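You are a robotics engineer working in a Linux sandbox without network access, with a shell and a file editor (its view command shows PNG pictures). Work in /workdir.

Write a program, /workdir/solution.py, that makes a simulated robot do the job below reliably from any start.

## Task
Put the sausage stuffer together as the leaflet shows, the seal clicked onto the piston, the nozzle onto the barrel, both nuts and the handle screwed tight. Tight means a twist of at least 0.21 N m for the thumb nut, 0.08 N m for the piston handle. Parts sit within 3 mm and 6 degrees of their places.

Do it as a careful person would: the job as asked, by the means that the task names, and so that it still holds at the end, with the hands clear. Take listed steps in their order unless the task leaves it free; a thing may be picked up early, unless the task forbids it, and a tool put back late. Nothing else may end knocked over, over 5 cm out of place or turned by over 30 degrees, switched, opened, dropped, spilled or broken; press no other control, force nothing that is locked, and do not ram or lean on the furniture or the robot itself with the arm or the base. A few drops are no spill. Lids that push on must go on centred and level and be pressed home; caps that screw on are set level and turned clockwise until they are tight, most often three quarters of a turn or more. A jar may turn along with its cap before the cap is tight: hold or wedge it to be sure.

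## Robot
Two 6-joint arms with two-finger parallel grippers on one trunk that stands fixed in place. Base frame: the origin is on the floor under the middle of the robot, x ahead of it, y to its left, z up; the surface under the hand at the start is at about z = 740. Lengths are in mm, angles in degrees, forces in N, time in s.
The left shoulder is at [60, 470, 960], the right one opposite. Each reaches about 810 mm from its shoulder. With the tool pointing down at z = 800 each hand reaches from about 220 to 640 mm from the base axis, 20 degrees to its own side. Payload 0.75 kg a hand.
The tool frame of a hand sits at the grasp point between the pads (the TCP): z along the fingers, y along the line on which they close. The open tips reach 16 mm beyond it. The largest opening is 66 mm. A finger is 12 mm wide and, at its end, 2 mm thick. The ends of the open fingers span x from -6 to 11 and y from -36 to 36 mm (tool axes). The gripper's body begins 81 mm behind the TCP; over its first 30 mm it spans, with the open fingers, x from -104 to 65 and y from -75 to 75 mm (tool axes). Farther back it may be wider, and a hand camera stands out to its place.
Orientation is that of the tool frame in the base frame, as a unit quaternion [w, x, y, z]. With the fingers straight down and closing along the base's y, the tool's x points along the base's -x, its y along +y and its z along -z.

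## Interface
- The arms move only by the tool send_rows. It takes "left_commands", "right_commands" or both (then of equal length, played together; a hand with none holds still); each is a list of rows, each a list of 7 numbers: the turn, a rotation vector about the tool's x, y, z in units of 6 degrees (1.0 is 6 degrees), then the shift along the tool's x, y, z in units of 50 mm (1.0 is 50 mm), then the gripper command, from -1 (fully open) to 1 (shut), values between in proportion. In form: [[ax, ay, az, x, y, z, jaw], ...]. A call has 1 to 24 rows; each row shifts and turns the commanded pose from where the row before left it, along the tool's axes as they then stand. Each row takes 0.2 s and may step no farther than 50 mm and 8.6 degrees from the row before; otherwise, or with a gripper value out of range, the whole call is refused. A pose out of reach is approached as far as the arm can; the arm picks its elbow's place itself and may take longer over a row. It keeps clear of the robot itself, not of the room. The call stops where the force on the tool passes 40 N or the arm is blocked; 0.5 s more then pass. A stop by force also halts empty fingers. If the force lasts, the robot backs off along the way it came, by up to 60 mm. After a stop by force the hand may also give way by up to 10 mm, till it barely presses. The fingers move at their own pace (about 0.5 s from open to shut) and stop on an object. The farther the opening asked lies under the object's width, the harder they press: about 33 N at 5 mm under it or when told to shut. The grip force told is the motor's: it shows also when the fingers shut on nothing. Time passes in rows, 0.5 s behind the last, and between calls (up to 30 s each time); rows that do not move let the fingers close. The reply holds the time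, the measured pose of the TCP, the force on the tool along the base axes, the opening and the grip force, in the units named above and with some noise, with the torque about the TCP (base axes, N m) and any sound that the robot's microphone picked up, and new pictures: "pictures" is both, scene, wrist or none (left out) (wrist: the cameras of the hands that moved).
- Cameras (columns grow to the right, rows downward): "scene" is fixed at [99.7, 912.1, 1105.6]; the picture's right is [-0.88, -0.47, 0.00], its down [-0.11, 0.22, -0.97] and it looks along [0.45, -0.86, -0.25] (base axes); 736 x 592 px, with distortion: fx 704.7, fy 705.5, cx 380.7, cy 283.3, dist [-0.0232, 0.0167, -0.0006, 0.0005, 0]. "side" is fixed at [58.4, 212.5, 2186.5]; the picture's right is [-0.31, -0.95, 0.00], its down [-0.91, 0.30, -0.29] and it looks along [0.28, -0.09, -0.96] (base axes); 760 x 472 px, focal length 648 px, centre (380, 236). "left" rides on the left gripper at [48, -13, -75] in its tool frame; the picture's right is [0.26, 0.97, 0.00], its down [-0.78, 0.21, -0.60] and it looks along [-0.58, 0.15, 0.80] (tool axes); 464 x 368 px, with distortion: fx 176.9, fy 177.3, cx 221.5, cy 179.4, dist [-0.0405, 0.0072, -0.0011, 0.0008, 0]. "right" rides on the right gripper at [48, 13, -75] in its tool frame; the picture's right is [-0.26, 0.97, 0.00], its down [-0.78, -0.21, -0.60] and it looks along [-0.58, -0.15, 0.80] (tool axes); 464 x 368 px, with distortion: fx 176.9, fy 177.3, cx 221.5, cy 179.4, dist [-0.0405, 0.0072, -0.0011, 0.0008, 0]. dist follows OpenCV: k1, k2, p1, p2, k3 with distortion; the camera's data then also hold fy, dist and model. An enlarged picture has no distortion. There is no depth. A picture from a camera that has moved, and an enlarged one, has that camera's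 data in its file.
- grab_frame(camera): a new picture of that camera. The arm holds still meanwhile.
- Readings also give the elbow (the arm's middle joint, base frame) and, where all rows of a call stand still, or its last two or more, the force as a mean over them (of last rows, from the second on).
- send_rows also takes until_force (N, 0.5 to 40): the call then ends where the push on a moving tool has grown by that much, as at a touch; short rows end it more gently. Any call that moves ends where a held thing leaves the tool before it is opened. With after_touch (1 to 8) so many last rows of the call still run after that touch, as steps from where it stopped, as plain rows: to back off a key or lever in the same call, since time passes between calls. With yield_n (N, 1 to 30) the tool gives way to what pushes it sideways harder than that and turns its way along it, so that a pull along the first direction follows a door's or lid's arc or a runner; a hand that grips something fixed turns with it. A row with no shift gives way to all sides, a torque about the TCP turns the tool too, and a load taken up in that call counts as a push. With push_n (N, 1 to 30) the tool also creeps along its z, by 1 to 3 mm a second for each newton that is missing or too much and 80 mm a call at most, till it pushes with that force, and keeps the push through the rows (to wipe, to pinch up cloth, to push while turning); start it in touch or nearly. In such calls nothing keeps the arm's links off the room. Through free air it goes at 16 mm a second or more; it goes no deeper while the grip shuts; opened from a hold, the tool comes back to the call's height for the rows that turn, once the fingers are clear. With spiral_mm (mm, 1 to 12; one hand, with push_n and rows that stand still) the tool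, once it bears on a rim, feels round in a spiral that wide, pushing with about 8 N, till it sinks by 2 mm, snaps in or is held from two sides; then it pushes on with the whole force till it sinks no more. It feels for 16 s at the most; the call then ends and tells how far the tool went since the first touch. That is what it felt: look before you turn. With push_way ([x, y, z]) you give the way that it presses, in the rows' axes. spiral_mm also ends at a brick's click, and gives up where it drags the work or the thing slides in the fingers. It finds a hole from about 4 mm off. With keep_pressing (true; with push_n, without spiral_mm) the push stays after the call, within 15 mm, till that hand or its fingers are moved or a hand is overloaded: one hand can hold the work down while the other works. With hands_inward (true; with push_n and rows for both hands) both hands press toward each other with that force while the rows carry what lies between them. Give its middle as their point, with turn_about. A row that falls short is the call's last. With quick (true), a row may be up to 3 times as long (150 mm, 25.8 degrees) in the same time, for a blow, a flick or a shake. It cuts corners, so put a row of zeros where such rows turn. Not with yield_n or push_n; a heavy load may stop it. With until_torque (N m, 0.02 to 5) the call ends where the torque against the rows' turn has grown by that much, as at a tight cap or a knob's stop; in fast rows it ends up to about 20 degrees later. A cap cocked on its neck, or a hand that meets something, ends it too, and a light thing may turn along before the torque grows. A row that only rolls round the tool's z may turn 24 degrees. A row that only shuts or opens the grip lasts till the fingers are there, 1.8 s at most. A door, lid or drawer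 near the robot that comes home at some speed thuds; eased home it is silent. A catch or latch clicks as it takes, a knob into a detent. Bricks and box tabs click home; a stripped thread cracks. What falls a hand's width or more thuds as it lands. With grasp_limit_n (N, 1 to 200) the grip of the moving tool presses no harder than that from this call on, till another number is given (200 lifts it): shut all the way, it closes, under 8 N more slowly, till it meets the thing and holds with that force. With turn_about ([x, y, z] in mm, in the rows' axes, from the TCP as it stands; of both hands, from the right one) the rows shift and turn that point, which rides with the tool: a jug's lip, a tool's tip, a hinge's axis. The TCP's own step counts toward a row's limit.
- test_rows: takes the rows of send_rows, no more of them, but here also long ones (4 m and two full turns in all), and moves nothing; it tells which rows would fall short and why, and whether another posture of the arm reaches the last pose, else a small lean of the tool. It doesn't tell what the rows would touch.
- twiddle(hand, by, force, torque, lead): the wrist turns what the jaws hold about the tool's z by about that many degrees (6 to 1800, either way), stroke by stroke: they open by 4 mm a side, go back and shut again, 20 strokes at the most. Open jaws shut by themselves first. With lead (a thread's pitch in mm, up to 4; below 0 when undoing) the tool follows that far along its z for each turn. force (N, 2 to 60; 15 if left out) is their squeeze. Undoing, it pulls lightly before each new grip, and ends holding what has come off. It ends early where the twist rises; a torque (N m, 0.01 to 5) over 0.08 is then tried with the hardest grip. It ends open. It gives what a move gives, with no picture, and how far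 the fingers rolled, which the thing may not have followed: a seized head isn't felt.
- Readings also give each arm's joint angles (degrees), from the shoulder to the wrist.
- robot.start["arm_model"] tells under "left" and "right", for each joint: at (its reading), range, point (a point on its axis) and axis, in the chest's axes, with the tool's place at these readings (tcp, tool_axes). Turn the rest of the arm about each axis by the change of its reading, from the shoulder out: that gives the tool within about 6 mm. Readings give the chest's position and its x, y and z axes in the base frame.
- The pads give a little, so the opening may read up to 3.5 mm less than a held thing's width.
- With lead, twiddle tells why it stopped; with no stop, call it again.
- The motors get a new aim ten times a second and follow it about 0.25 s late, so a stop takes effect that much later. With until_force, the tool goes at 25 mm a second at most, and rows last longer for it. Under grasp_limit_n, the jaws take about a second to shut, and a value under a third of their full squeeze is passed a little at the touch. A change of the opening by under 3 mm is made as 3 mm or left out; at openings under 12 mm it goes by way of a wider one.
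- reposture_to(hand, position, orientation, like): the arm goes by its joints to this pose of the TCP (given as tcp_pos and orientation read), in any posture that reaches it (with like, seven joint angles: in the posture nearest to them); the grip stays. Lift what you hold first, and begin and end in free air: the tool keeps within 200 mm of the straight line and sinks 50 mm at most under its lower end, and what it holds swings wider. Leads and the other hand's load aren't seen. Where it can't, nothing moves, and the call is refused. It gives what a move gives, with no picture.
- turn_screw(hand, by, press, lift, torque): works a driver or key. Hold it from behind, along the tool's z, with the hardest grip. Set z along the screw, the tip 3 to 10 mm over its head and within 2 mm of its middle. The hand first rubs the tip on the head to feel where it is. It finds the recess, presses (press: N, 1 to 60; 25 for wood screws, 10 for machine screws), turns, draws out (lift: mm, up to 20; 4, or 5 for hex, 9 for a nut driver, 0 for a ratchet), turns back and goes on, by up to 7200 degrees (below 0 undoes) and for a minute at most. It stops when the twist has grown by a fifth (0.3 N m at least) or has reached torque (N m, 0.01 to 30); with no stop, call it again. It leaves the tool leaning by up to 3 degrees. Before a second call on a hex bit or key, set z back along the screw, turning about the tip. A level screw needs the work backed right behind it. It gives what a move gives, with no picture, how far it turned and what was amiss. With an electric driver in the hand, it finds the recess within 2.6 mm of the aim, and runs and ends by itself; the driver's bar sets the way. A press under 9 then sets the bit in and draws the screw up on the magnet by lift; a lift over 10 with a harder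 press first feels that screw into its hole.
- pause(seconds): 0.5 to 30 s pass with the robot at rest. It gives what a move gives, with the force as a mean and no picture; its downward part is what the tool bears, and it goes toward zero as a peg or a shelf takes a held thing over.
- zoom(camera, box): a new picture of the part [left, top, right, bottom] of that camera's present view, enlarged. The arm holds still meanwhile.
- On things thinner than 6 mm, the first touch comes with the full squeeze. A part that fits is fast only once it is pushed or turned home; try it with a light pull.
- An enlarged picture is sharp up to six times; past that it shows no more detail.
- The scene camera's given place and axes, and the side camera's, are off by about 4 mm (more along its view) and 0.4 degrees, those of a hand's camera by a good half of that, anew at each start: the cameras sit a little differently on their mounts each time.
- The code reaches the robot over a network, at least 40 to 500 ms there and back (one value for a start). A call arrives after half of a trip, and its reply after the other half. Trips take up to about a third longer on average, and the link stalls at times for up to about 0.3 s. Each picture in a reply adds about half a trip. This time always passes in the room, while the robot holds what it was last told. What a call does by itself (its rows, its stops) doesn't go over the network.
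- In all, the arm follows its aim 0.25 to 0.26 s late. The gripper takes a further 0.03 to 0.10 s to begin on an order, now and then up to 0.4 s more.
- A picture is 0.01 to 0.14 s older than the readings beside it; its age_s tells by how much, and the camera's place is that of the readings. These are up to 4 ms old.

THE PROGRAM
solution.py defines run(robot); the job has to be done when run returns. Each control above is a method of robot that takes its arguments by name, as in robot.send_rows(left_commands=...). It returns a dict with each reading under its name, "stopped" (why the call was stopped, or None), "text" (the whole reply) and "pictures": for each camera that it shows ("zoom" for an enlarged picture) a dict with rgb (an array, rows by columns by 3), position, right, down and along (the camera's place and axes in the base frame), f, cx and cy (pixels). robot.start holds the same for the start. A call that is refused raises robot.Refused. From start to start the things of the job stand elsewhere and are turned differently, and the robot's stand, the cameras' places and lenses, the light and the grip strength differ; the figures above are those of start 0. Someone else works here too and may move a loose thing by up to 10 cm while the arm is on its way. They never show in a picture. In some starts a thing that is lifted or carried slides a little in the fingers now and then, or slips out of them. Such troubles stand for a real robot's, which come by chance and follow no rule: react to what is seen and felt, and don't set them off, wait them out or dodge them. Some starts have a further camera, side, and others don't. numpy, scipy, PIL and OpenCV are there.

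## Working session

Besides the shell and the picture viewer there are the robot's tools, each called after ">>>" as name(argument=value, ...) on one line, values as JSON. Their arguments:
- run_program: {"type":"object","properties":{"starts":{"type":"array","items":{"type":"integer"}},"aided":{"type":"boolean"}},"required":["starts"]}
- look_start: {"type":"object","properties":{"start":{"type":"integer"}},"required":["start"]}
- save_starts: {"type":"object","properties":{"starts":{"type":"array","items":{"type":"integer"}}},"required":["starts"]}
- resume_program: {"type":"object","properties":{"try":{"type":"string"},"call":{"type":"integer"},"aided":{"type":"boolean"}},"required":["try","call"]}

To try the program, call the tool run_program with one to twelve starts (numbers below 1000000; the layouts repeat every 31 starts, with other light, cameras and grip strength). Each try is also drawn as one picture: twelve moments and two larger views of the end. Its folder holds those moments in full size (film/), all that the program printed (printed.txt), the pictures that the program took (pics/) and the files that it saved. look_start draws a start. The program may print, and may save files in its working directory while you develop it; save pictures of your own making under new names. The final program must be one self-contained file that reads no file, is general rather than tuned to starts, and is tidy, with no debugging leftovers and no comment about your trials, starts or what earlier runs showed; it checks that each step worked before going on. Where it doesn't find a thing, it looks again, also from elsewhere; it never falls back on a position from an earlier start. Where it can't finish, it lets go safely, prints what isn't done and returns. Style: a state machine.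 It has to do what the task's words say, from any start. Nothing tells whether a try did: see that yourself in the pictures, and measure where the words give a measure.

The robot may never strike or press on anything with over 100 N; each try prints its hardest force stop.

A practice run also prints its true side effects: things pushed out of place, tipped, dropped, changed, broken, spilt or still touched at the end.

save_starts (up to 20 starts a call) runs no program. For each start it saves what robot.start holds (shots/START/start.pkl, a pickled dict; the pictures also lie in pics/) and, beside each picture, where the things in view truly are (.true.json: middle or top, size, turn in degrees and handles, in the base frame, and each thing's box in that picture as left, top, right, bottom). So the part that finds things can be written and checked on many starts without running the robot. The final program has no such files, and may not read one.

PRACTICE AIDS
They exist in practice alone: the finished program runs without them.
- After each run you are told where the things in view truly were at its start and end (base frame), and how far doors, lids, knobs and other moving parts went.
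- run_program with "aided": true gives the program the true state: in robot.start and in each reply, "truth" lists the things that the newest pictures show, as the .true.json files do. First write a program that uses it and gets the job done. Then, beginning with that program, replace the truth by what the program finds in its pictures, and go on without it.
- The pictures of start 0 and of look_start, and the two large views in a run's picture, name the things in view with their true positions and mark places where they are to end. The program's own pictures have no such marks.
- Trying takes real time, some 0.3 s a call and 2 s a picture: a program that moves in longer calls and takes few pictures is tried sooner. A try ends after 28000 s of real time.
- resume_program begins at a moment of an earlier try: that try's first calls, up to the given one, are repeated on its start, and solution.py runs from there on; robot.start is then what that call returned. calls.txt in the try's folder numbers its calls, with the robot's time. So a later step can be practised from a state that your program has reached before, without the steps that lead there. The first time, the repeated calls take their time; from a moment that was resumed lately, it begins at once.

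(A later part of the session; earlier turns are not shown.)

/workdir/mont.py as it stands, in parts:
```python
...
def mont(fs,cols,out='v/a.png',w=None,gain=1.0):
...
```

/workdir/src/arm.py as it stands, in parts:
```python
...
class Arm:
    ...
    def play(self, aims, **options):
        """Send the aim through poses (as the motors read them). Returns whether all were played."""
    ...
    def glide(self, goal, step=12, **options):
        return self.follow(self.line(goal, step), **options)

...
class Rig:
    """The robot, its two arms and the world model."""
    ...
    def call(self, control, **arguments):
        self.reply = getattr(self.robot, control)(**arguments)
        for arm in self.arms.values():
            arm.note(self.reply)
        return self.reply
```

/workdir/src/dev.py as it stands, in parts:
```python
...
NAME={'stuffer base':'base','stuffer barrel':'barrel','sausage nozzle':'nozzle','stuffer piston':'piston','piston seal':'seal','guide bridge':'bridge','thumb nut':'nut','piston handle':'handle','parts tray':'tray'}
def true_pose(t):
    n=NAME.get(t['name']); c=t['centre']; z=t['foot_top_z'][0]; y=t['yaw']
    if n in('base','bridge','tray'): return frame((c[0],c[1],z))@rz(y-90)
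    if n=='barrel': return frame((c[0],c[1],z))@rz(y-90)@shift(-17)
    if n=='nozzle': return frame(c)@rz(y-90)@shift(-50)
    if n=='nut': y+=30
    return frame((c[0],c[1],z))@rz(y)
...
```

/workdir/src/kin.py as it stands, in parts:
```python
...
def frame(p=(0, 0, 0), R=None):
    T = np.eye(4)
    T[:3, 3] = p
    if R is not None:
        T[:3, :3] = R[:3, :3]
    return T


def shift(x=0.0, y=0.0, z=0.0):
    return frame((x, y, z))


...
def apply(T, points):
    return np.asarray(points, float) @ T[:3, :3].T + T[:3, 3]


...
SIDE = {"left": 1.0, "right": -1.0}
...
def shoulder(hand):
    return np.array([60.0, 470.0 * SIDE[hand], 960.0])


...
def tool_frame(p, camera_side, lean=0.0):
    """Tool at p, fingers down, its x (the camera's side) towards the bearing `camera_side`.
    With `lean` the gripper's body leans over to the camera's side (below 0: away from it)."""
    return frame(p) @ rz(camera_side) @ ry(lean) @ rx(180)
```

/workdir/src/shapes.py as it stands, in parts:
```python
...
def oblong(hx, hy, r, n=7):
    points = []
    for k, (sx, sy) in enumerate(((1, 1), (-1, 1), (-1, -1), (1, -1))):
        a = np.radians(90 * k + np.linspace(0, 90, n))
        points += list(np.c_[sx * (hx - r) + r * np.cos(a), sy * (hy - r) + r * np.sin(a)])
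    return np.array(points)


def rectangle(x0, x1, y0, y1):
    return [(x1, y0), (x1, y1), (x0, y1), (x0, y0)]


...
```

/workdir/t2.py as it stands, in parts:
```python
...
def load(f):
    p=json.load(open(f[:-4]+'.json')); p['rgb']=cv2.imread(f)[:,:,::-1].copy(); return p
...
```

```bash
cd /workdir; cat src/room.py src/arm.py; cat solution.py
```

```text
from world import *

# --------------------------------------------------------------- clearance


def prism(hx, hy, r, z0, z1, T=np.eye(4), wall=1e6):
    """A solid for distance tests: a rounded rectangle, hollow if `wall` is given, from z0 to z1."""
    return T @ shift(z=(z0 + z1) / 2), (hx, hy, r, wall, (z1 - z0) / 2)


def cylinder(r, z0, z1, T=np.eye(4), wall=1e6):
    return prism(r, r, r, z0, z1, T, wall)


def box(x0, x1, y0, y1, z0, z1):
    return prism((x1 - x0) / 2, (y1 - y0) / 2, 0, z0, z1, shift((x0 + x1) / 2, (y0 + y1) / 2))


def limb(a, b, r):
    return cylinder(r, -r / 2, np.linalg.norm(b - a) + r / 2, frame(a, swing(UP, b - a)))


SOLIDS = {
    "base": [prism(62.5, 100, 19.5, 0, PLATE), cylinder(47.2, PLATE, 48, wall=6.4),
             *[cylinder(r, 0, z, shift(y=y)) for y in (POST_Y, -POST_Y) for r, z in ((8, POST_SHOULDER), (4, STUD_TOP))]],
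    "barrel": [cylinder(40.5, 0, BARREL_TOP, wall=2.6), cylinder(12.5, 40, SPIGOT_X, shift(z=OUTLET_Z) @ ry(90))],
    "nozzle": [cylinder(15, 0, 30, ry(90)), cylinder(9, 30, 100, ry(90))],
    "piston": [cylinder(36, 0, FLANGE), cylinder(29, 0, HUB_TOP), cylinder(7.8, 0, ROD_TOP), cylinder(4, 0, PISTON_TOP)],
    "seal": [cylinder(36.5, 0, 12, wall=7.2)],
    "bridge": [prism(17, 93, 16.5, 0, BRIDGE_THICKNESS)],
    "nut": [cylinder(15.5, 0, 19)],
    "handle": [cylinder(13, 0, 30), cylinder(8.5, -50, 50, shift(z=20) @ ry(90))],
    "tray": [prism(160, 140, 20, 0, 4), prism(160, 140, 20, 0, 10, wall=5)],
}
CRADLE = [box(17, 25, 55.5, 94.5, 4, 25), box(78, 86, 62.5, 87.5, 4, 25)]
ROBOT_STAND = box(-400, 190, -900, 900, 0, 830)


def gripper_body(hand):
    y = -12.6 * SIDE[hand]
    return [box(-23, 23, -76, 76, -101, -76), box(-38, 25, -22, 22, -145, -101), box(25, 65, y - 12, y + 12, -100, -76),
            prism(23.5, 24, 0, -14, 14, shift(-88, 0, -121) @ ry(27)), box(-72, -38, -22, 22, -140, -112)]


def skin(solids, spacing):
    """Points on the surface of solids."""
    points = []
    for T, (hx, hy, r, _, hz) in solids:
        corners = oblong(hx, hy, r, int(r * 1.6 / spacing) + 2)
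        sides = zip(corners, np.roll(corners, -1, 0))
        ring = np.concatenate([np.linspace(a, b, int(np.ceil(np.linalg.norm(b - a) / spacing - 1e-6)), endpoint=False)
                               for a, b in sides])
        points += [apply(T, np.c_[ring, np.full(len(ring), z)]) for z in np.linspace(-hz, hz, int(2 * hz / spacing) + 2)]
    return np.concatenate(points)


def finger_points():
    z = np.r_[16, 12, 7, np.arange(0, -72, -8.0)]
    x0, x1, y0, y1 = (np.interp(z, FINGER[:, 0], FINGER[:, k]) for k in (1, 2, 3, 4))
    return np.concatenate([np.c_[x0 + s * (x1 - x0), y, z] for s in (0, 0.33, 0.67, 1) for y in (y0, y1)])


FINGER_POINTS = finger_points()
BODY_POINTS = {hand: skin(gripper_body(hand), 12) for hand in SIDE}
PART_POINTS = {kind: skin(solids, 12) for kind, solids in SOLIDS.items() if kind != "tray"}


class Room:
    """What one arm has to keep clear of, as the world model stands (or with parts at `poses`)."""

    def __init__(self, world, hand, poses=None, other_arm=True, without=()):
        self.world, self.hand = world, hand
        poses = {**{n: world.pose(n) for n in world.parts if not world.rides_on(n, hand)}, **(poses or {})}
        found = [("table", *box(-400, 1500, -1500, 1500, 0, TABLE)), ("robot", *ROBOT_STAND)]
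        for name, T in poses.items():
            if name not in without:
                solids = SOLIDS[kind_of(name)] + (CRADLE if name == "left tray" else [])
                found += [(name, T @ local, size) for local, size in solids]
        if "left tray" in poses and "right tray" in poses:
            back = max(poses[name][0, 3] for name in ("left tray", "right tray")) + 170
            found.append(("clutter", *prism(300, 1500, 0, -100, 300, shift(back, 0, TABLE) @ ry(15) @ shift(300))))
        if other_arm:
            other = OTHER[hand]
            T, points = world.pose(other), chain(other, world.joints[other])[1]
            half = world.openings[other] / 2
            solids = gripper_body(other) + [box(-28, 28, -half - 28, half + 28, -76, -25),
                                            box(-18, 16, -half - 20, half + 20, -25, 16)]
            found += [("arm", T @ local, size) for local, size in solids]
            found += [("arm", *limb(a, b, 45)) for a, b in zip(points[1:4], [*points[2:4], apply(T, (0, 0, -150))])]
        self.names = np.array([name for name, _, _ in found])
        self.back = np.array([inv(T)[:3] for _, T, _ in found], np.float32)
        self.sizes = np.array([size for _, _, size in found], np.float32)
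        self.berth = np.select([self.names == "arm", self.names == "robot", self.names == "clutter"], [15, 12, 5], 0)

    def distances(self, points, which=slice(None)):
        X = self.back[which] @ np.r_[points.T, [np.ones(len(points))]].astype(np.float32)
        hx, hy, r, wall, hz = self.sizes[which].T[:, :, None]
        a, b = abs(X[:, 0]) - hx + r, abs(X[:, 1]) - hy + r
        flat = np.hypot(np.maximum(a, 0), np.maximum(b, 0)) + np.minimum(np.maximum(a, b), 0) - r
        flat, up = np.maximum(flat, -flat - wall), abs(X[:, 2]) - hz
        inside = np.minimum(np.maximum(flat, up), 0)
        return np.hypot(np.maximum(flat, 0), np.maximum(up, 0)) + inside - self.berth[which, None]

    def nearest(self, points, ignore=(), within=40):
        """The least distance from the points to any solid."""
        middle = (points.min(0) + points.max(0)) / 2
        near = self.distances(middle[None])[:, 0] < np.linalg.norm(points - middle, axis=1).max() + within
        for name in ignore:
            near &= self.names != name
        return min(float(self.distances(points, near).min()), within) if near.any() else within

    def clearance(self, q, opening, load=(), gripped=(), mating=(), T=None):
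        """Room to spare for the arm at q. `load` lists the carried parts with their poses in the hand;
        the fingers may touch the parts `gripped`, and the load the things `mating`."""
        T = self.world.tool(self.hand, q) if T is None else T
        joints = chain(self.hand, q)[1]
        arm = np.r_[np.linspace(joints[2], joints[3], 9), np.linspace(joints[3], apply(T, (0, 0, -150)), 3)]
        finger = FINGER_POINTS + [0, opening / 2, 0]
        carried = [name for name, _ in load]
        return min(self.nearest(arm, carried, 80) - 40,
                   self.nearest(apply(T, BODY_POINTS[self.hand]), carried) - 2,
                   self.nearest(apply(T, np.r_[finger, finger * [1, -1, 1]]), [*carried, *gripped]),
                   *[self.nearest(apply(T @ local, PART_POINTS[kind_of(name)]), [*carried, *mating])
                     for name, local in load])
import re
from room import *

# ------------------------------------------------------------- arm control

FRICTION_BAND = np.array([0.55, 1.1, 1.0, 0.3, 0.3, 0.4])
JOINT_GRAIN = np.array([0.03, 0.04, 0.05, 0.1, 0.09, 0.15])


class Trouble(Exception):
    """A step did not go as planned."""


def read_pose(reply, hand):
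    w, x, y, z = reply[hand + "_orientation"]
    return frame(reply[hand + "_tcp_pos"], Rotation.from_quat([x, y, z, w]).as_matrix())


class Arm:
    """One arm. Its joints stick within a band round their aims; `edges` holds that band's ends."""

    def __init__(self, rig, hand):
        self.rig, self.world, self.hand = rig, rig.world, hand
        start = rig.robot.start
        self.aim = read_pose(start, hand)
        self.camera_offset = start["pictures"][hand]["position"] - (self.aim @ CAMERA_MOUNT[hand])[:3, 3]
        self.band = FRICTION_BAND.copy()
        self.edges = np.array([-self.band / 2, self.band / 2])
        self.pulled = np.zeros(6)
        self.note(start)
        self.width = self.opening

    def note(self, reply):
        hand = self.hand
        angles = np.delete(reply[hand + "_joint angles"], 2)
        exact = inverse(hand, read_pose(reply, hand), angles)
        self.q = angles if exact is None or abs(exact - angles).max() > 1 else exact
        self.force = np.array(reply.get(hand + "_mean force", reply[hand + "_contact_force"]))
        self.torque = np.array(reply[hand + "_ft_torque"])
        self.opening = self.world.openings[hand] = reply[hand + "_opening"]
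        self.world.move_joints(hand, self.q)

    def note_picture(self, picture):
        q = inverse(self.hand, frame(-self.camera_offset) @ picture.stated @ inv(CAMERA_MOUNT[self.hand]), self.q)
        if q is not None:
            self.world.move_joints(self.hand, q)

    @property
    def pose(self):
        return self.world.tool(self.hand, self.q)

    @property
    def lag(self):
        aimed = inverse(self.hand, self.aim, self.q)
        return self.edges.mean(0) if aimed is None else wrap(aimed - self.q)

    def lose_aim(self):
        self.aim = forward(self.hand, self.q + self.edges.mean(0))
        self.pulled[:] = 0

    def rows(self, aims):
        """Rows that lead the aim through the given poses, none of them too long."""
        rows = []
        for goal in aims:
            start, (distance, angle) = self.aim, gap(self.aim, goal)
            count = int(max(distance / 48, angle / 8.3)) + 1
            for k in range(count):
                aim = blend(start, goal, (k + 1) / count)
                step = np.round(untwist(inv(self.aim) @ aim), 5)
                rows.append([*(step[3:] / 6), *(step[:3] / 50), 1 - 2 * self.width / WIDEST])
                self.aim = self.aim @ twist(step)
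        return [[float(x) for x in row] for row in rows]

    def play(self, aims, **options):
        """Send the aim through poses (as the motors read them). Returns whether all were played."""
        rows = self.rows(aims)
        for k in range(0, len(rows), 24):
            reply = self.rig.call("send_rows", **{self.hand + "_commands": rows[k:k + 24]}, **options)
            if reply["stopped"] or "out of reach" in reply["text"] or "push_n" in options:
                self.lose_aim()
                if reply["stopped"] or "push_n" not in options:
                    return False
        return True

    def follow(self, path, rest=2, free=True, **options):
        """Lead the joints along a path, each aimed beyond its friction in the way that it has to go."""
        lag, before, pulled, aims = self.lag, self.q, np.zeros(6), []
        start = reached = self.q
        for q in path:
            moving = abs(q - reached) > JOINT_GRAIN / 2
            pulled = np.where(moving, np.sign(q - reached), pulled)
            reached = np.where(moving, q, reached)
            unsure = np.where(pulled == self.pulled, 0, 0.08 * self.band)
            lag = np.select([pulled > 0, pulled < 0], [self.edges[1] - unsure, self.edges[0] + unsure], lag)
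            aims.append(forward(self.hand, reached + lag))
        done = self.play(aims + aims[-1:] * rest, **options)
        if done and free:
            self.learn(pulled, self.q - before, abs(np.array(path) - start).max(0))
        elif done:
            self.pulled[:] = 0
        return done

    def learn(self, pulled, moved, travel):
        """Correct the friction bands by where the joints have come to rest."""
        lag = self.lag
        for j in np.flatnonzero(pulled):
            side = int(pulled[j] > 0)
            if travel[j] > 0.8 or moved[j] * pulled[j] > JOINT_GRAIN[j]:
                self.edges[side, j] = lag[j]
                if travel.max() < 3 and self.pulled[j] == -pulled[j]:
                    measured = np.clip(np.diff(self.edges[:, j])[0], 0.3 * FRICTION_BAND[j], 2 * FRICTION_BAND[j])
                    self.band[j] += 0.7 * (measured - self.band[j])
                self.edges[1 - side, j] = lag[j] - pulled[j] * self.band[j]
                self.pulled[j] = pulled[j]
            elif (lag[j] - self.edges[side, j]) * pulled[j] > -0.1 * self.band[j]:
                self.edges[side, j] = lag[j] + pulled[j] * 0.1 * self.band[j]

    def line(self, goal, step, start=None, near=None):
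        """The joint path that takes the fingers straight to a pose."""
        start, q = self.pose if start is None else start, self.q if near is None else near
        distance, angle = gap(start, goal)
        count, path = int(max(distance / step, angle / min(7, step / 2.5))) + 1, []
        for k in range(count):
            q = self.world.solve(self.hand, blend(start, goal, (k + 1) / count), q)
            if q is None:
                raise Trouble(f"the {self.hand} arm can't reach")
            path.append(q)
        return path

    def glide(self, goal, step=12, **options):
        return self.follow(self.line(goal, step), **options)

    def settle(self, goal, tolerance=0.4, point=np.zeros(3), tries=5):
        """Bring a point of the hand to its place within the tolerance (mm)."""
        for _ in range(tries):
            distance, angle = gap(self.pose @ frame(point), goal @ frame(point))
            if distance < tolerance and angle < 0.2 + 0.6 * tolerance:
                break
            self.glide(goal)

    def jaws(self, width, **options):
        self.width = float(np.clip(width, 0, WIDEST))
        self.play([self.aim], **options)


class Rig:
    """The robot, its two arms and the world model."""

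    def __init__(self, robot):
        self.robot, self.world = robot, World()
        self.arms = {hand: Arm(self, hand) for hand in SIDE}
        self.lenses = robot.start["pictures"]
        self.reply = robot.start
        for name, lens in self.lenses.items():
            if name not in SIDE:
                self.world.put(name + " camera", camera_frame(lens), (4, 4, 8, 0.4, 0.4, 0.4))

    def call(self, control, **arguments):
        self.reply = getattr(self.robot, control)(**arguments)
        for arm in self.arms.values():
            arm.note(self.reply)
        return self.reply
import sys; sys.path.insert(0,'/workdir/src')
from dev import *
from arm import *
def run(robot):
    rig=Rig(robot); log=[]
    a=rig.arms['left']; T=tool_frame((350,300,1000),150,0)
    a.glide(T,40)
    def rep(tag,row,n,rows=1,**k):
        q0=a.q; out=[]
        for i in range(n):
            rig.call('send_rows',left_commands=[row]*rows,**k); out.append(a.q-q0)
        out=np.array(out); print(tag)
        for j in range(6): print('   ',j,' '.join('%5.2f'%x for x in out[:,j]))
    rep('z .05',[0,0,.05/6,0,0,0,-1],26)
    rep('y .05 about wrist',[0,.05/6,0,0,0,0,-1],26,turn_about=[0,0,-199.7])
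    rep('y .5 about wrist',[0,.5/6,0,0,0,0,-1],14,turn_about=[0,0,-199.7])
    rep('tr .3',[0,0,0,.3/50,0,0,-1],26)
    rep('tr 3',[0,0,0,0,3/50,0,-1],14)
```

```bash
cd /workdir; cat runs/012_start24/printed.txt; cat src/dev.py; cat mont.py; ls runs; cat runs/012_start24/calls.txt | head -20
```

```text
z .05
    0  0.00 -0.01  0.01  0.00  0.00  0.01  0.01  0.02 -0.02 -0.00 -0.02 -0.01 -0.00  0.06  0.07  0.03  0.04  0.05  0.05  0.05  0.06  0.06  0.01  0.02  0.02  0.03
    1  0.00 -0.03 -0.02 -0.05 -0.05 -0.07 -0.07 -0.08 -0.10 -0.14 -0.15 -0.21 -0.22 -0.20 -0.22 -0.23 -0.25 -0.26 -0.26 -0.26 -0.28 -0.28 -0.25 -0.30 -0.30 -0.30
    2  0.00  0.03  0.18  0.21  0.21  0.23  0.23  0.25  0.28  0.30  0.31  0.37  0.39  0.37  0.39  0.36  0.38  0.40  0.40  0.40  0.41  0.40  0.36  0.46  0.46  0.44
    3  0.00  0.00  0.00  0.00  0.00  0.00  0.00  0.00  0.23  0.23  0.23  0.08  0.08 -0.03 -0.03 -0.03 -0.03 -0.03 -0.03 -0.03 -0.03 -0.03  0.08  0.00  0.00  0.00
    4  0.00 -0.00 -0.16 -0.16 -0.16 -0.17 -0.17 -0.17 -0.23 -0.21 -0.22 -0.30 -0.31 -0.27 -0.28 -0.24 -0.24 -0.24 -0.24 -0.24 -0.25 -0.23 -0.25 -0.16 -0.16 -0.14
    5  0.00 -0.01 -0.13 -0.14 -0.14 -0.13 -0.13 -0.12 -0.54 -0.53 -0.54 -0.64 -0.63 -0.54 -0.54 -0.57 -0.56 -0.56 -0.56 -0.56 -0.55 -0.55 -0.63 -1.18 -1.18 -1.16
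y .05 about wrist
    0  0.00 -0.05 -0.05 -0.05 -0.05 -0.05 -0.05  0.02  0.02  0.02  0.02  0.04  0.08  0.01  0.02  0.03  0.03  0.03  0.03  0.02  0.01  0.01  0.02  0.02  0.02  0.04
    1  0.00  0.03  0.02 -0.03 -0.03 -0.03 -0.03 -0.01 -0.01 -0.02 -0.02 -0.10 -0.05 -0.06 -0.08 -0.06 -0.06 -0.06 -0.06 -0.05 -0.08 -0.08 -0.10 -0.10 -0.10 -0.10
    2 -0.00 -0.03 -0.04 -0.03 -0.04 -0.04 -0.04 -0.06 -0.06 -0.08 -0.08  0.02 -0.05 -0.02 -0.02 -0.03 -0.03 -0.04 -0.04 -0.06 -0.05 -0.04 -0.04 -0.04 -0.05 -0.06
    3 -0.00  0.06  0.06  0.06  0.06  0.06  0.06 -0.06 -0.06 -0.06 -0.06 -0.08  0.09  0.20  0.20  0.14  0.14  0.14  0.14  0.14  0.14  0.06  0.06  0.06  0.06  0.06
    4  0.00  0.23  0.24  0.28  0.30  0.30  0.30  0.33  0.33  0.35  0.35  0.22  0.42  0.39  0.41  0.64  0.64  0.66  0.66  0.66  0.68  0.82  0.83  0.83  0.85  0.86
    5 -0.11 -0.17 -0.17 -0.17 -0.17 -0.17 -0.17 -0.08 -0.08 -0.08 -0.22 -0.19 -0.05 -0.14 -0.13 -0.11 -0.11 -0.11 -0.11 -0.12 -0.12 -0.25 -0.24 -0.24 -0.24 -0.22
y .5 about wrist
    0  0.04  0.04  0.07  0.05  0.04  0.03  0.08  0.08  0.04  0.05  0.04  0.04  0.05  0.07
    1 -0.01  0.05 -0.02 -0.07 -0.09 -0.06 -0.02 -0.02 -0.12 -0.05 -0.07 -0.10 -0.10 -0.04
    2 -0.00  0.00 -0.01  0.09  0.11  0.08 -0.01 -0.01  0.11  0.11  0.05  0.12  0.09  0.05
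    3 -0.11 -0.08 -0.13 -0.07 -0.07 -0.12 -0.17 -0.17 -0.17 -0.14 -0.14 -0.13 -0.21 -0.18
    4  0.51  1.04  1.83  2.47  2.49  3.21  3.98  3.98  4.43  4.95  5.50  5.93  6.57  7.14
    5  0.07  0.06  0.11  0.07  0.07  0.06  0.13  0.13  0.06  0.18  0.06  0.16  0.19  0.17
tr .3
    0  0.00  0.01  0.00 -0.02 -0.03 -0.02 -0.03 -0.02 -0.03  0.01  0.02  0.03  0.01  0.02  0.01 -0.00  0.01  0.00 -0.01 -0.02 -0.01 -0.01 -0.01  0.03  0.02  0.02
    1 -0.04 -0.05 -0.07 -0.11 -0.12 -0.13 -0.15 -0.16 -0.18 -0.26 -0.27 -0.29 -0.30 -0.32 -0.49 -0.51 -0.52 -0.55 -0.76 -0.78 -0.80 -0.83 -0.84 -0.98 -1.00 -1.00
    2  0.03  0.03  0.06  0.11  0.12  0.15  0.18  0.23  0.27  0.53  0.56  0.57  0.56  0.58  0.71  0.75  0.77  0.80  0.96  1.01  1.03  1.05  1.07  1.19  1.23  1.23
    3  0.00 -0.01 -0.01  0.02  0.02  0.02  0.02  0.02  0.02 -0.06 -0.06 -0.06 -0.06 -0.06 -0.06 -0.06 -0.06 -0.06 -0.06 -0.06 -0.06 -0.06 -0.06 -0.06 -0.06 -0.06
    4  0.01  0.01  0.01  0.10  0.10  0.08  0.08  0.04  0.02 -0.02 -0.05 -0.03 -0.01 -0.01  0.02  0.00 -0.00 -0.00  0.05  0.03  0.02  0.02  0.02  0.04  0.02  0.02
    5  0.00 -0.10 -0.11 -0.13 -0.15 -0.14 -0.14 -0.14 -0.14 -0.09 -0.09 -0.08 -0.09 -0.08 -0.10 -0.10 -0.09 -0.10 -0.11 -0.12 -0.11 -0.12 -0.11 -0.08 -0.08 -0.08
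tr 3
    0 -0.18 -0.74 -1.27 -1.76 -2.38 -2.73 -3.32 -3.81 -4.35 -4.99 -5.58 -6.10 -6.43 -6.93
    1 -0.10 -0.14 -0.04 -0.07 -0.11 -0.07 -0.12 -0.03 -0.10 -0.04 -0.00 -0.07 -0.08 -0.09
    2  0.02  0.07 -0.01  0.04  0.06  0.02  0.07 -0.03  0.02 -0.06 -0.09 -0.06 -0.03 -0.04
    3 -0.05 -0.13 -0.18 -0.14 -0.22 -0.27 -0.36 -0.43 -0.50 -0.46 -0.54 -0.63 -0.68 -0.75
    4 -0.03 -0.04  0.06  0.01  0.03  0.03  0.03  0.04  0.07  0.18  0.16  0.09  0.06  0.08
    5 -0.17 -0.72 -1.24 -1.74 -2.35 -2.69 -3.27 -3.75 -4.27 -4.92 -5.50 -6.00 -6.33 -6.82
import pickle,time
from kin import *
def pose(r,h):
    q=r[h+'_orientation']; return frame(r[h+'_tcp_pos'],Rotation.from_quat([q[1],q[2],q[3],q[0]]).as_matrix())
def joints(r,h): return np.delete(r[h+'_joint angles'],2)
class A0:
    def __init__(s,robot,h):
        s.r=robot;s.h=h;s.cmd=pose(robot.start,h);s.last=robot.start;s.jaw=-1;s.log=[]
        s.band=np.array([.2,.6,.6,.3,.3,.5])
    @property
    def T(s): return pose(s.last,s.h)
    @property
    def q(s): return inverse(s.h,s.T,joints(s.last,s.h))
    def send(s,Ts,**k):
        for i in range(0,len(Ts),24):
            rows=[]
            for T in Ts[i:i+24]:
                D=inv(s.cmd)@T; rows.append(list(rotvec(D)/6)+list(D[:3,3]/50)+[s.jaw]); s.cmd=T
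            s.last=s.r.send_rows(**{s.h+'_commands':rows},**k)
            s.log.append((s.cmd,{a:b for a,b in s.last.items() if a!='pictures'}))
            if s.last['stopped']: print('STOP',s.last['stopped']); break
        return s.last
    def line(s,T,step=40,still=0,**k):
        d,a=gap(s.cmd,T); n=int(max(d/step,a/8))+1
        return s.send([blend(s.cmd,T,(i+1)/n) for i in range(n)]+[T]*still,**k)
    def settle(s,T,n=4,show=False):
        qs=inverse(s.h,T,s.q)
        for i in range(n):
            q=s.q; c=inverse(s.h,s.cmd,q); e=qs-q; lag=c-q
            if show: print('   ',np.round(s.T[:3,3]-T[:3,3],1),np.round(e,2),np.round(lag,2))
            if gap(s.T,T)[0]<.3 and gap(s.T,T)[1]<.3: break
            tol=np.array([.02,.03,.04,.1,.07,.2])
            new=c.copy()
            for j in range(6):
                if abs(e[j])<tol[j]: continue
                sg=np.sign(e[j])
                new[j]=qs[j]+sg*max(sg*lag[j],.7*s.band[j])
            s.send([forward(s.h,new)]*2)
        if show: print('  =',np.round(s.T[:3,3]-T[:3,3],1),np.round(qs-s.q,2))
def truth(r): 
    d={}
    for t in r.get('truth',[]): d.setdefault(t['name'],[]).append(t)
    return d
def cam_of(p): return frame(p['position'],np.array([p['right'],p['down'],p['along']]).T)
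import json
def loadpic(f):
    p=json.load(open(f[:-4]+'.json')); p['rgb']=cv2.imread(f)[:,:,::-1].copy(); return p
def overlay(pic,items,screens=(),s=2,gain=.75):
    from see import Outline
    im=cv2.resize((255*(pic.rgb[:,:,::-1]/255.)**gain).astype(np.uint8),None,fx=s,fy=s,interpolation=cv2.INTER_CUBIC)
    for group,T in items:
        o=Outline(pic,group,T,screens,spacing=5)
        if not len(o.points): continue
        uv,n,J=o.project(T); off,w,_=o.match(T,.7)
        for p,a,b in zip(uv,off,w):
            cv2.circle(im,tuple(int(x) for x in ((p+.5)*s-.5)*16),14,(0,255,0) if abs(a)<1 and b>.3 else (255,128,0),-1,cv2.LINE_AA,4)
    return im
NAME={'stuffer base':'base','stuffer barrel':'barrel','sausage nozzle':'nozzle','stuffer piston':'piston','piston seal':'seal','guide bridge':'bridge','thumb nut':'nut','piston handle':'handle','parts tray':'tray'}
def true_pose(t):
    n=NAME.get(t['name']); c=t['centre']; z=t['foot_top_z'][0]; y=t['yaw']
    if n in('base','bridge','tray'): return frame((c[0],c[1],z))@rz(y-90)
    if n=='barrel': return frame((c[0],c[1],z))@rz(y-90)@shift(-17)
    if n=='nozzle': return frame(c)@rz(y-90)@shift(-50)
    if n=='nut': y+=30
    return frame((c[0],c[1],z))@rz(y)
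np.set_printoptions(suppress=True,linewidth=170,precision=2)
import cv2,sys,numpy as np,glob
def mont(fs,cols,out='v/a.png',w=None,gain=1.0):
    ims=[cv2.imread(f) if isinstance(f,str) else f for f in fs]
    W=w or max(i.shape[1] for i in ims)
    ims=[cv2.resize(i,(W,int(i.shape[0]*W/i.shape[1])),interpolation=cv2.INTER_AREA if W<i.shape[1] else cv2.INTER_CUBIC) for i in ims]
    if gain!=1: ims=[(255*(i/255.)**(1/gain)).astype(np.uint8) for i in ims]
    for f,i in zip(fs,ims):
        if isinstance(f,str): cv2.putText(i,f.split('/')[-1][:-4],(3,14),0,.45,(0,255,255),1)
    rows=[]
    for k in range(0,len(ims),cols):
        r=ims[k:k+cols];H=max(i.shape[0] for i in r)
        r=[np.pad(i,((0,H-i.shape[0]),(0,0),(0,0))) for i in r]
        while len(r)<cols: r.append(r[0]*0)
        rows.append(np.hstack(r))
    cv2.imwrite(out,np.vstack(rows))
if __name__=='__main__':
    mont(sys.argv[4:],int(sys.argv[1]),w=int(sys.argv[2]) or None,gain=float(sys.argv[3]))
003_start14
004_start0
005_start0
006_start0
007_start24
008_start17
009_start17
009_start24
009_start25
010_start24
011_start24
012_start24
1 2.0 s send_rows
2 2.9 s send_rows
3 3.7 s send_rows
4 4.6 s send_rows
5 5.4 s send_rows
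6 6.3 s send_rows
7 7.1 s send_rows
8 8.0 s send_rows
9 8.8 s send_rows
10 9.7 s send_rows
11 10.6 s send_rows
12 11.4 s send_rows
13 12.2 s send_rows
14 13.1 s send_rows
15 14.0 s send_rows
16 14.8 s send_rows
17 15.7 s send_rows
18 16.6 s send_rows
19 17.4 s send_rows
20 18.3 s send_rows
```

View /workdir/start0/pics/000_scene.png

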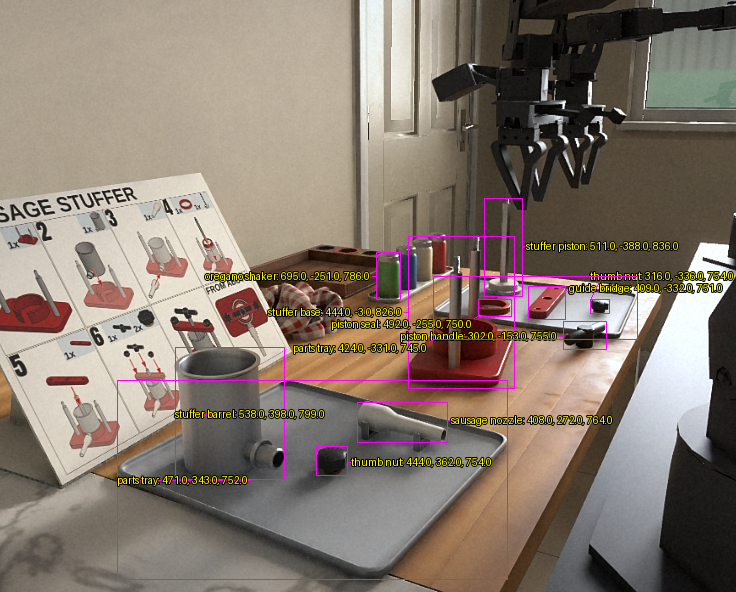

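View /workdir/start0/pics/000_side.png

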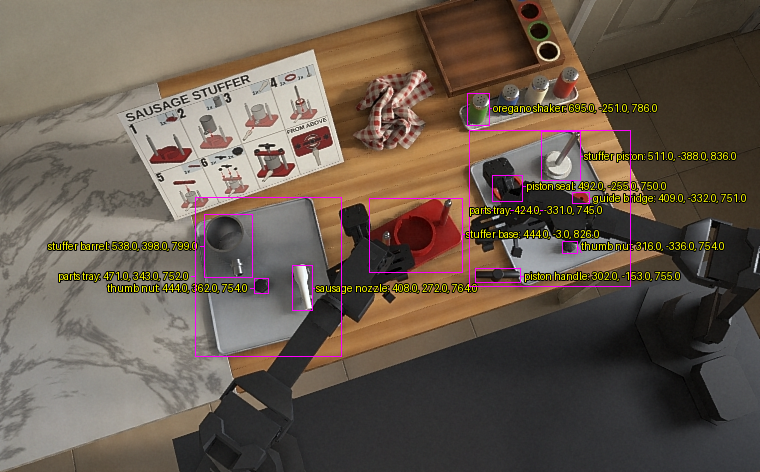

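```bash
cd /workdir; cat > solution.py <<'EOF'
import sys; sys.path.insert(0,'/workdir/src')
from dev import *
from arm import *
def run(robot):
    rig=Rig(robot); log=[]
    a=rig.arms['left']; T=tool_frame((420,470,950),180,0)
    a.glide(T,40)
    a.play([tool_frame((420,470,950),180,0)]*3)
    def P(): return np.array(rig.reply['left_tcp_pos'])
    def show(tag,out):
        out=np.array(out); print(tag)
        for j in range(out.shape[1]): print('   ',j,' '.join('%5.1f'%x for x in out[:,j]))
    a.play([shift(8)@a.aim]*3)
    p0=P(); out=[]
    for i in range(30):
        a.play([shift(.2)@a.aim]*1); out.append(P()-p0)
    show('x .2',out)
    base=a.aim; p0=P(); out=[]
    for i in range(20):
        g=shift(.2*i)@base
        a.play([shift(-12)@g]*2+[g]*3); out.append(P()-p0)
    show('back and forth x .2',out)
    base=a.aim; p0=P(); out=[]
    for i in range(16):
        g=shift(0,.2*i)@base
        a.play([shift(0,-12)@g]*2+[g]*3); out.append(P()-p0)
    show('back and forth y .2',out)
    out=[]
    for i in range(8):
        rig.call('pause',seconds=1); out.append(P()-p0)
    show('pause',out)
    print(rig.reply['text'])
EOF
```

```text
(no output)
```

>>> run_program(starts=[24])

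```text
start 24: the program ran to its end; ended at 104 s after 77 calls; force stops 0; side effects: none; picture: runs/013_start24/film.png
truly, at the start (base frame, mm): stuffer base middle [362.0, 10.0, 826.0], turned -52.0 degrees; stuffer barrel middle [433.0, 417.0, 799.0], turned -92.0 degrees; stuffer piston middle [427.0, -395.0, 836.0], turned -88.0 degrees; guide bridge middle [325.0, -338.0, 751.0], turned -88.0 degrees; sausage nozzle middle [307.0, 287.0, 764.0], turned -92.0 degrees; piston seal middle [423.0, -275.0, 750.0], turned -88.0 degrees; thumb nut middle [315.0, 447.0, 754.0], turned 81.0 degrees; thumb nut middle [410.0, -148.0, 750.0], turned 138.0 degrees; piston handle middle [227.0, -392.0, 759.0], turned -105.0 degrees; parts tray middle [368.0, 359.0, 752.0], turned -92.0 degrees; parts tray middle [340.0, -338.0, 745.0], turned -88.0 degrees; oregano shaker middle [595.0, -251.0, 786.0], turned -90.0 degrees
truly, at the end (base frame, mm): stuffer base middle [362.0, 10.0, 826.0], turned -52.0 degrees; stuffer barrel middle [433.0, 417.0, 799.0], turned -92.0 degrees; stuffer piston middle [427.0, -395.0, 836.0], turned -88.0 degrees; guide bridge middle [325.0, -338.0, 751.0], turned -88.0 degrees; sausage nozzle middle [307.0, 287.0, 764.0], turned -92.0 degrees; piston seal middle [423.0, -275.0, 750.0], turned -88.0 degrees; thumb nut middle [315.0, 447.0, 754.0], turned 81.0 degrees; thumb nut middle [410.0, -148.0, 750.0], turned 138.0 degrees; piston handle middle [227.0, -392.0, 759.0], turned -105.0 degrees; parts tray middle [368.0, 359.0, 752.0], turned -92.0 degrees; parts tray middle [340.0, -338.0, 745.0], turned -88.0 degrees; leaflet middle [753.0, 242.0, 873.0], turned -88.0 degrees; oregano shaker middle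 [595.0, -251.0, 786.0], turned -90.0 degrees
x .2
    0   0.1   0.5   0.5   0.6   1.7   1.9   1.9   2.0   2.1   2.3   2.4   2.5   2.6   2.7   2.8   2.9   3.0   3.9   4.0   4.2   4.3   4.9   5.1   5.2   5.3   5.1   5.3   5.4   5.5   6.0
    1   0.0  -0.1  -0.2  -0.2  -0.1  -0.1  -0.1  -0.1  -0.1  -0.2  -0.2  -0.2  -0.2  -0.2  -0.5  -0.5  -0.5  -0.3  -0.4  -0.4  -0.4  -0.3  -0.4  -0.4  -0.4  -0.4  -0.4  -0.5  -0.5  -0.5
    2   0.1  -0.4  -0.4  -0.8  -1.3  -1.2  -1.1  -1.0  -0.9  -0.6  -0.6  -0.5  -0.4  -0.9  -0.9  -0.8  -0.7  -1.1  -1.0  -1.0  -1.3  -1.2  -1.1  -1.1  -1.0  -0.9  -0.8  -0.7  -0.7  -1.4
back and forth x .2
    0   0.1   2.0   1.5   1.2   0.7   0.7   1.6   3.1   2.1   2.3   2.5   3.1   3.7   2.9   2.6   3.1   3.7   3.9   4.2   4.2
    1   0.0   0.0   0.0  -0.1  -0.3  -0.1  -0.2   0.0   0.2  -0.1  -0.1   0.0  -0.1  -0.2  -0.1  -0.1  -0.2  -0.2  -0.4  -0.5
    2   0.3   0.8   0.4   0.1   1.0   0.5  -0.1  -0.9  -0.4   0.7   0.8  -0.1  -0.3   0.1  -0.9  -0.1   0.6   0.6  -0.4   0.6
back and forth y .2
    0   0.1   0.2   0.3  -0.2   0.5   0.6   0.8   1.1   0.8   0.9   1.2   1.0   0.9   1.3   1.0   1.1
    1  -2.3  -1.1  -0.6  -1.1  -1.1   0.0  -0.8   0.9   0.1  -0.8  -0.4  -0.3   0.3  -0.5   0.2   0.5
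    2  -0.3  -0.5  -0.4   0.1   0.3   0.0   0.2   0.2   0.0   0.4   0.4   0.4   0.3   0.1   0.1   0.2
pause
    0   1.1   1.2   1.2   1.2   1.3   1.3   1.3   1.4
    1   0.6   0.7   0.6   0.6   0.7   0.8   0.9   0.9
    2   0.1   0.1   0.2   0.2   0.1   0.1   0.1   0.1
clock: 103.8
left_tcp_pos: [436.5, 468.6, 948.2]
left_orientation: [-0.003, -0.002, 1.0, -0.01]
left_contact_force: [0.2, 0.5, 0.2]
left_mean force: [-0.54, -0.03, 0.02]
left_ft_torque: [0.03, 0.02, 0.0]
left_opening: 65.9
left_gripper_force: 0.0
left_joint angles: [-0.4, 7.0, 0.0, 103.0, 1.1, 70.3, -0.6]
left_elbow: [156.1, 471.1, 1251.0]
right_tcp_pos: [308.1, -174.4, 1085.0]
right_orientation: [-0.003, -0.002, 1.0, -0.01]
right_contact_force: [-0.2, 0.2, -0.6]
right_mean force: [0.14, -0.11, -0.03]
right_ft_torque: [0.0, 0.03, -0.02]
right_opening: 65.9
right_gripper_force: 0.1
right_joint angles: [50.2, 6.3, 0.0, 77.4, -0.4, 97.5, 49.9]
right_elbow: [118.9, -399.0, 1251.9]
chest position: [0.1, 0.1, 960.0]
chest axes: [[1.0, 0.0, 0.0], [0.0, 1.0, 0.0], [0.0, 0.0, 1.0]]
```

```bash
cd /workdir; cat > solution.py <<'EOF'
import sys; sys.path.insert(0,'/workdir/src')
from dev import *
from arm import *
def run(robot):
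    rig=Rig(robot); log=[]
    a=rig.arms['left']; T=tool_frame((420,470,950),180,0)
    a.glide(T,40)
    a.play([tool_frame((420,470,950),180,0)]*3)
    def P(): return np.r_[rig.reply['left_tcp_pos'],a.q*10]
    def show(tag,out):
        out=np.array(out); print(tag)
        for j in [0,1,2,4,5,7]: print('   ',j,' '.join('%5.1f'%x for x in out[:,j]))
    a.play([shift(8)@a.aim]*3)
    g=a.aim; p0=P(); out=[]
    for i in range(12):
        a.play([shift(-12)@g]*2+[g]*3); out.append(P()-p0)
    show('same fast',out); out=[]
    for i in range(12):
        a.play([shift(-12)@g]*2+[shift(-x)@g for x in (8,5,3,2,1,.5,0,0,0)]); out.append(P()-p0)
    show('same slow',out); out=[]
    for i in range(16):
        a.play([shift(-12)@g]*2+[shift(-x+.2*i)@g for x in (8,5,3,2,1,.5,0,0,0)]); out.append(P()-p0)
    show('inc slow',out); out=[]
    for i in range(10):
        a.play([a.aim]*3); out.append(P()-p0)
    show('still rows',out); out=[]
EOF
```

```text
(no output)
```

>>> run_program(starts=[24])

```text
start 24: the program ran to its end; ended at 118 s after 53 calls; force stops 0; side effects: none; picture: runs/014_start24/film.png
truly, at the start (base frame, mm): stuffer base middle [362.0, 10.0, 826.0], turned -52.0 degrees; stuffer barrel middle [433.0, 417.0, 799.0], turned -92.0 degrees; stuffer piston middle [427.0, -395.0, 836.0], turned -88.0 degrees; guide bridge middle [325.0, -338.0, 751.0], turned -88.0 degrees; sausage nozzle middle [307.0, 287.0, 764.0], turned -92.0 degrees; piston seal middle [423.0, -275.0, 750.0], turned -88.0 degrees; thumb nut middle [315.0, 447.0, 754.0], turned 81.0 degrees; thumb nut middle [410.0, -148.0, 750.0], turned 138.0 degrees; piston handle middle [227.0, -392.0, 759.0], turned -105.0 degrees; parts tray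 middle [368.0, 359.0, 752.0], turned -92.0 degrees; parts tray middle [340.0, -338.0, 745.0], turned -88.0 degrees; oregano shaker middle [595.0, -251.0, 786.0], turned -90.0 degrees
truly, at the end (base frame, mm): stuffer base middle [362.0, 10.0, 826.0], turned -52.0 degrees; stuffer barrel middle [433.0, 417.0, 799.0], turned -92.0 degrees; stuffer piston middle [427.0, -395.0, 836.0], turned -88.0 degrees; guide bridge middle [325.0, -338.0, 751.0], turned -88.0 degrees; sausage nozzle middle [307.0, 287.0, 764.0], turned -92.0 degrees; piston seal middle [423.0, -275.0, 750.0], turned -88.0 degrees; thumb nut middle [315.0, 447.0, 754.0], turned 81.0 degrees; thumb nut middle [410.0, -148.0, 750.0], turned 138.0 degrees; piston handle middle [227.0, -392.0, 759.0], turned -105.0 degrees; parts tray middle [368.0, 359.0, 752.0], turned -92.0 degrees; parts tray middle [340.0, -338.0, 745.0], turned -88.0 degrees; leaflet middle [753.0, 242.0, 873.0], turned -88.0 degrees; oregano shaker middle [595.0, -251.0, 786.0], turned -90.0 degrees
same fast
    0  -0.7  -0.4   0.9   0.5   1.2   1.0  -0.2  -0.3  -0.2  -0.7  -0.6  -0.5
    1   0.2   0.2   0.1  -0.1  -0.1  -0.1  -0.2  -0.2  -0.5  -0.5  -0.4  -0.4
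    2  -0.4  -1.6  -1.8  -0.8  -0.5  -0.6   0.9   0.5  -0.6   0.1  -0.9  -1.0
    4  -0.2   1.1   3.5   2.1   3.2   2.2  -0.9  -0.8   0.1  -1.3  -0.5  -0.2
    5   1.1   1.9  -0.9  -1.1  -3.1  -1.6  -0.6   0.1   1.1   1.5   2.4   2.3
    7   0.3  -1.8  -1.4   0.2   1.1  -0.6   1.6   0.8  -1.2  -0.2  -2.0  -2.1
same slow
    0  -0.2   0.4   0.9  -0.2   0.5   0.0   0.6   0.0   0.2  -0.2   0.5   0.4
    1  -0.4  -0.5  -0.5  -0.6  -0.8  -0.9  -0.9  -0.8  -1.1  -1.1  -1.2  -1.2
    2  -0.5  -0.5  -0.2  -1.5  -0.6  -1.0  -1.0  -0.3  -1.0  -1.1  -0.7  -0.5
    4  -0.0   1.0   1.7   0.7   1.3   0.7   1.7   0.2   1.0   1.1   1.3   1.0
    5   1.0  -0.4  -1.9   2.2  -0.5   1.2  -0.2   0.3   0.7   0.8  -0.3  -0.4
    7  -1.0  -0.7   0.1  -2.8  -0.8  -1.8  -1.5  -0.5  -1.7  -0.8  -1.0  -0.7
inc slow
    0   0.4   0.2   0.7   1.1   0.4   0.6   1.1   1.6   2.1   2.2   1.8   1.7   3.3   2.6   2.7   3.5
    1  -1.2  -1.3  -1.3  -1.1  -1.1  -1.1  -1.1  -1.2  -1.2  -0.9  -1.4  -1.2  -1.2  -1.1  -1.1  -1.2
    2  -0.8  -1.1  -0.6  -0.6   0.1  -0.7  -0.6  -0.9  -0.7  -0.4  -0.5  -1.0  -1.3  -0.9  -0.5  -1.1
    4   1.2   1.1   1.6   2.3   0.6   1.5   2.3   3.4   4.2   4.1   3.5   3.7   6.7   5.2   5.1   6.9
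    5   0.0   0.8  -0.9  -1.8  -1.1  -0.6  -1.9  -2.6  -4.0  -4.6  -3.6  -2.8  -6.1  -5.0  -5.7  -6.8
    7  -1.3  -1.9  -0.7  -0.5   0.4  -1.0  -0.5  -0.8  -0.1   0.5   0.1  -0.9  -0.6  -0.2   0.6  -0.1
still rows
    0   3.7   3.9   4.0   4.2   4.3   4.5   4.6   4.7   5.0   5.1
    1  -1.2  -1.2  -1.2  -1.2  -1.2  -1.2  -1.3  -1.3  -1.3  -1.3
    2  -1.0  -0.9  -0.8  -0.7  -0.7  -0.6  -0.5  -0.5  -0.5  -0.4
    4   7.2   7.5   7.6   7.9   8.0   8.3   8.4   8.6   9.1   9.2
    5  -7.4  -8.0  -8.3  -8.9  -9.1  -9.7 -10.0 -10.3 -11.0 -11.3
    7   0.2   0.5   0.7   1.0   1.1   1.4   1.6   1.7   1.8   2.1
```

```bash
cd /workdir; ls runs/009_start24/pics | head -8; cat runs/009_start24/pics/$(ls runs/009_start24/pics | grep json | sed -n 3p); echo; cat start0/pics/000_left.json; echo; python -c "
import pickle
s=pickle.load(open('shots/3/start.pkl','rb'))
print([k for k in s]); print({k:(v if k!='rgb' else v.shape) for k,v in s['pictures']['left'].items()}); print({k:(v if k!='rgb' else v.shape) for k,v in s['pictures']['scene'].items()})
L=pickle.load(open('layouts.pkl','rb')); print(L[0]['stuffer base'])
"; cat t10.py | head -50
```

```text
000_left.json
000_left.png
000_right.json
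000_right.png
000_scene.json
000_scene.png
000_side.json
000_side.png
{"position": [28.2, -873.9, 1164.2], "right": [0.9251, -0.3797, 0.0], "down": [-0.143, -0.3485, -0.9263], "along": [0.3517, 0.857, -0.3767], "f": 761.6, "cx": 380.7, "cy": 283.3, "fy": 762.5, "dist": [-0.0232, 0.0167, -0.0006, 0.0005, 0], "model": "radial", "age_s": 0.051}
{"position": [275.8, 130.3, 1085.0], "right": [-0.2546, 0.9668, 0.0179], "down": [0.7827, 0.1952, 0.5911], "along": [0.5681, 0.1645, -0.8064], "f": 176.9, "cx": 221.5, "cy": 179.4, "fy": 177.3, "dist": [-0.0405, 0.0072, -0.0011, 0.0008, 0], "model": "radial", "age_s": 0.023}
['stopped', 'text', 'clock', 'left_tcp_pos', 'left_orientation', 'left_contact_force', 'left_ft_torque', 'left_opening', 'left_gripper_force', 'left_joint angles', 'left_elbow', 'right_tcp_pos', 'right_orientation', 'right_contact_force', 'right_ft_torque', 'right_opening', 'right_gripper_force', 'right_joint angles', 'right_elbow', 'chest position', 'chest axes', 'pictures', 'arm_model']
{'position': array([ 239.4,  -39.9, 1071.7]), 'right': array([-0.2506,  0.9678,  0.0252]), 'down': array([0.7838, 0.1876, 0.592 ]), 'along': array([ 0.5682,  0.1681, -0.8056]), 'f': 176.9, 'cx': 221.5, 'cy': 179.4, 'fy': 177.3, 'dist': array([-0.0405,  0.0072, -0.0011,  0.0008,  0.    ]), 'model': 'radial', 'age_s': 0.019, 'rgb': (368, 464, 3)}
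{'position': array([ 154.4,  760.8, 1211.7]), 'right': array([-0.9193, -0.3937,  0.    ]), 'down': array([-0.1539,  0.3594, -0.9204]), 'along': array([ 0.3623, -0.8461, -0.391 ]), 'f': 616.6, 'cx': 380.7, 'cy': 283.3, 'fy': 617.3, 'dist': array([-0.0232,  0.0167, -0.0006,  0.0005,  0.    ]), 'model': 'radial', 'age_s': 0.103, 'rgb': (592, 736, 3)}
[{'name': 'stuffer base', 'centre': [444.0, -3.0, 826.0], 'size': [200.0, 125.0, 172.0], 'yaw': 101.0, 'tilt': 0, 'foot_top_z': [740.0, 912.0], 'box': [77, 88, 190, 183]}]
import sys; sys.path.insert(0,'src')
from dev import *; from world import *
for s in (17,24,25):
    st,geo,cal,logs=pickle.load(open(f'runs/009_start{s}/data.pkl','rb'))
    W=World(); B=true_pose(truth(st)['stuffer base'][0]); W.put('base',B,(3,3,.1,.1,.1,1))
    for h in SIDE: W.move_joints(h,joints(st,h)); W.openings[h]=66
    t=time.time()
    for h,r,p in cal:
        p=Picture(p); T=p.stated@inv(CAMERA_MOUNT[h]); T[:3,3]=r[h+'_tcp_pos']
        W.move_joints(h,inverse(h,T,joints(r,h))); T0=W.relative('base',h+' camera')[0]
        f=W.fit(p,h+' camera','base'); 
        if s==24: print(h,'%.2f %d %.1f'%(f.score,f.count,f.surprise),untwist(inv(T0)@f.pose))
        elif f.score<.3 or f.surprise>3: print(h,'%.2f %d %.1f'%(f.score,f.count,f.surprise))
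        if f.score>.25: W.accept(h+' camera','base',f)
    print(s,time.time()-t,[W.errors[h][:6] for h in SIDE],W.doubt('left','base'))
```

```bash
cd /workdir; cat > lay.py <<'EOF'
import sys; sys.path.insert(0,'/workdir/src')
from dev import *
from parts import *
L=pickle.load(open('layouts.pkl','rb'))
S=.33
def px(p): return (int((800-p[1])*S*16),int((850-p[0])*S*16))
def poly(im,T,pts,c):
    P=apply(T,np.c_[np.asarray(pts,float),np.zeros(len(pts))]); cv2.polylines(im,[np.array([px(p) for p in P])],True,c,1,cv2.LINE_AA,4)
def circ(r): return oblong(r,r,r)
def draw(poses,title):
    im=np.full((int(800*S),int(1600*S),3),255,np.uint8)
    for h in SIDE:
        poly(im,frame(shoulder(h)),oblong(570,570,570,20),(200,200,200)); poly(im,frame(shoulder(h)),circ(20),(0,0,0))
    poly(im,np.eye(4),rectangle(60,190,-800,800),(150,150,150))
    for n,T in poses:
        k=n.split()[-1]
        if k=='tray': poly(im,T,oblong(160,140,20),(120,120,120))
        if k=='base':
            c=(0,0,220) if n=='base' else (0,160,0)
            poly(im,T,oblong(62.5,100,19.5),c); poly(im,T,rectangle(40,155,-8,8),c)
        if k=='barrel': poly(im,T,circ(40),(0,0,0)); poly(im,T,rectangle(40,74,-11,11),(0,0,0))
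        if k=='nozzle': poly(im,T,[(0,15),(0,-15),(100,-7),(100,7)],(200,0,0))
        if k=='piston': poly(im,T,circ(36),(200,100,0)); poly(im,T,circ(8),(200,100,0))
        if k=='seal': poly(im,T,circ(36),(0,0,220))
        if k=='bridge': poly(im,T,oblong(17,93,16),(0,0,220))
        if k=='nut': poly(im,T,circ(15),(0,0,0))
        if k=='handle': poly(im,T,oblong(50,9,5),(0,0,0))
        if k=='other': poly(im,T,circ(22),(0,150,150))
    cv2.putText(im,title,(3,14),0,.5,(0,0,0),1)
    return im
def layout(s): return [(NAME.get(n,'other'),true_pose(t) if n in NAME else frame(t['centre'])) for n,ts in L[s].items() for t in ts]
if __name__=='__main__':
    from mont import mont
    mont([draw(layout(s),str(s))[:, 40:-40] for s in range(31)],4)
EOF
python lay.py
```

```text
(no output)
```

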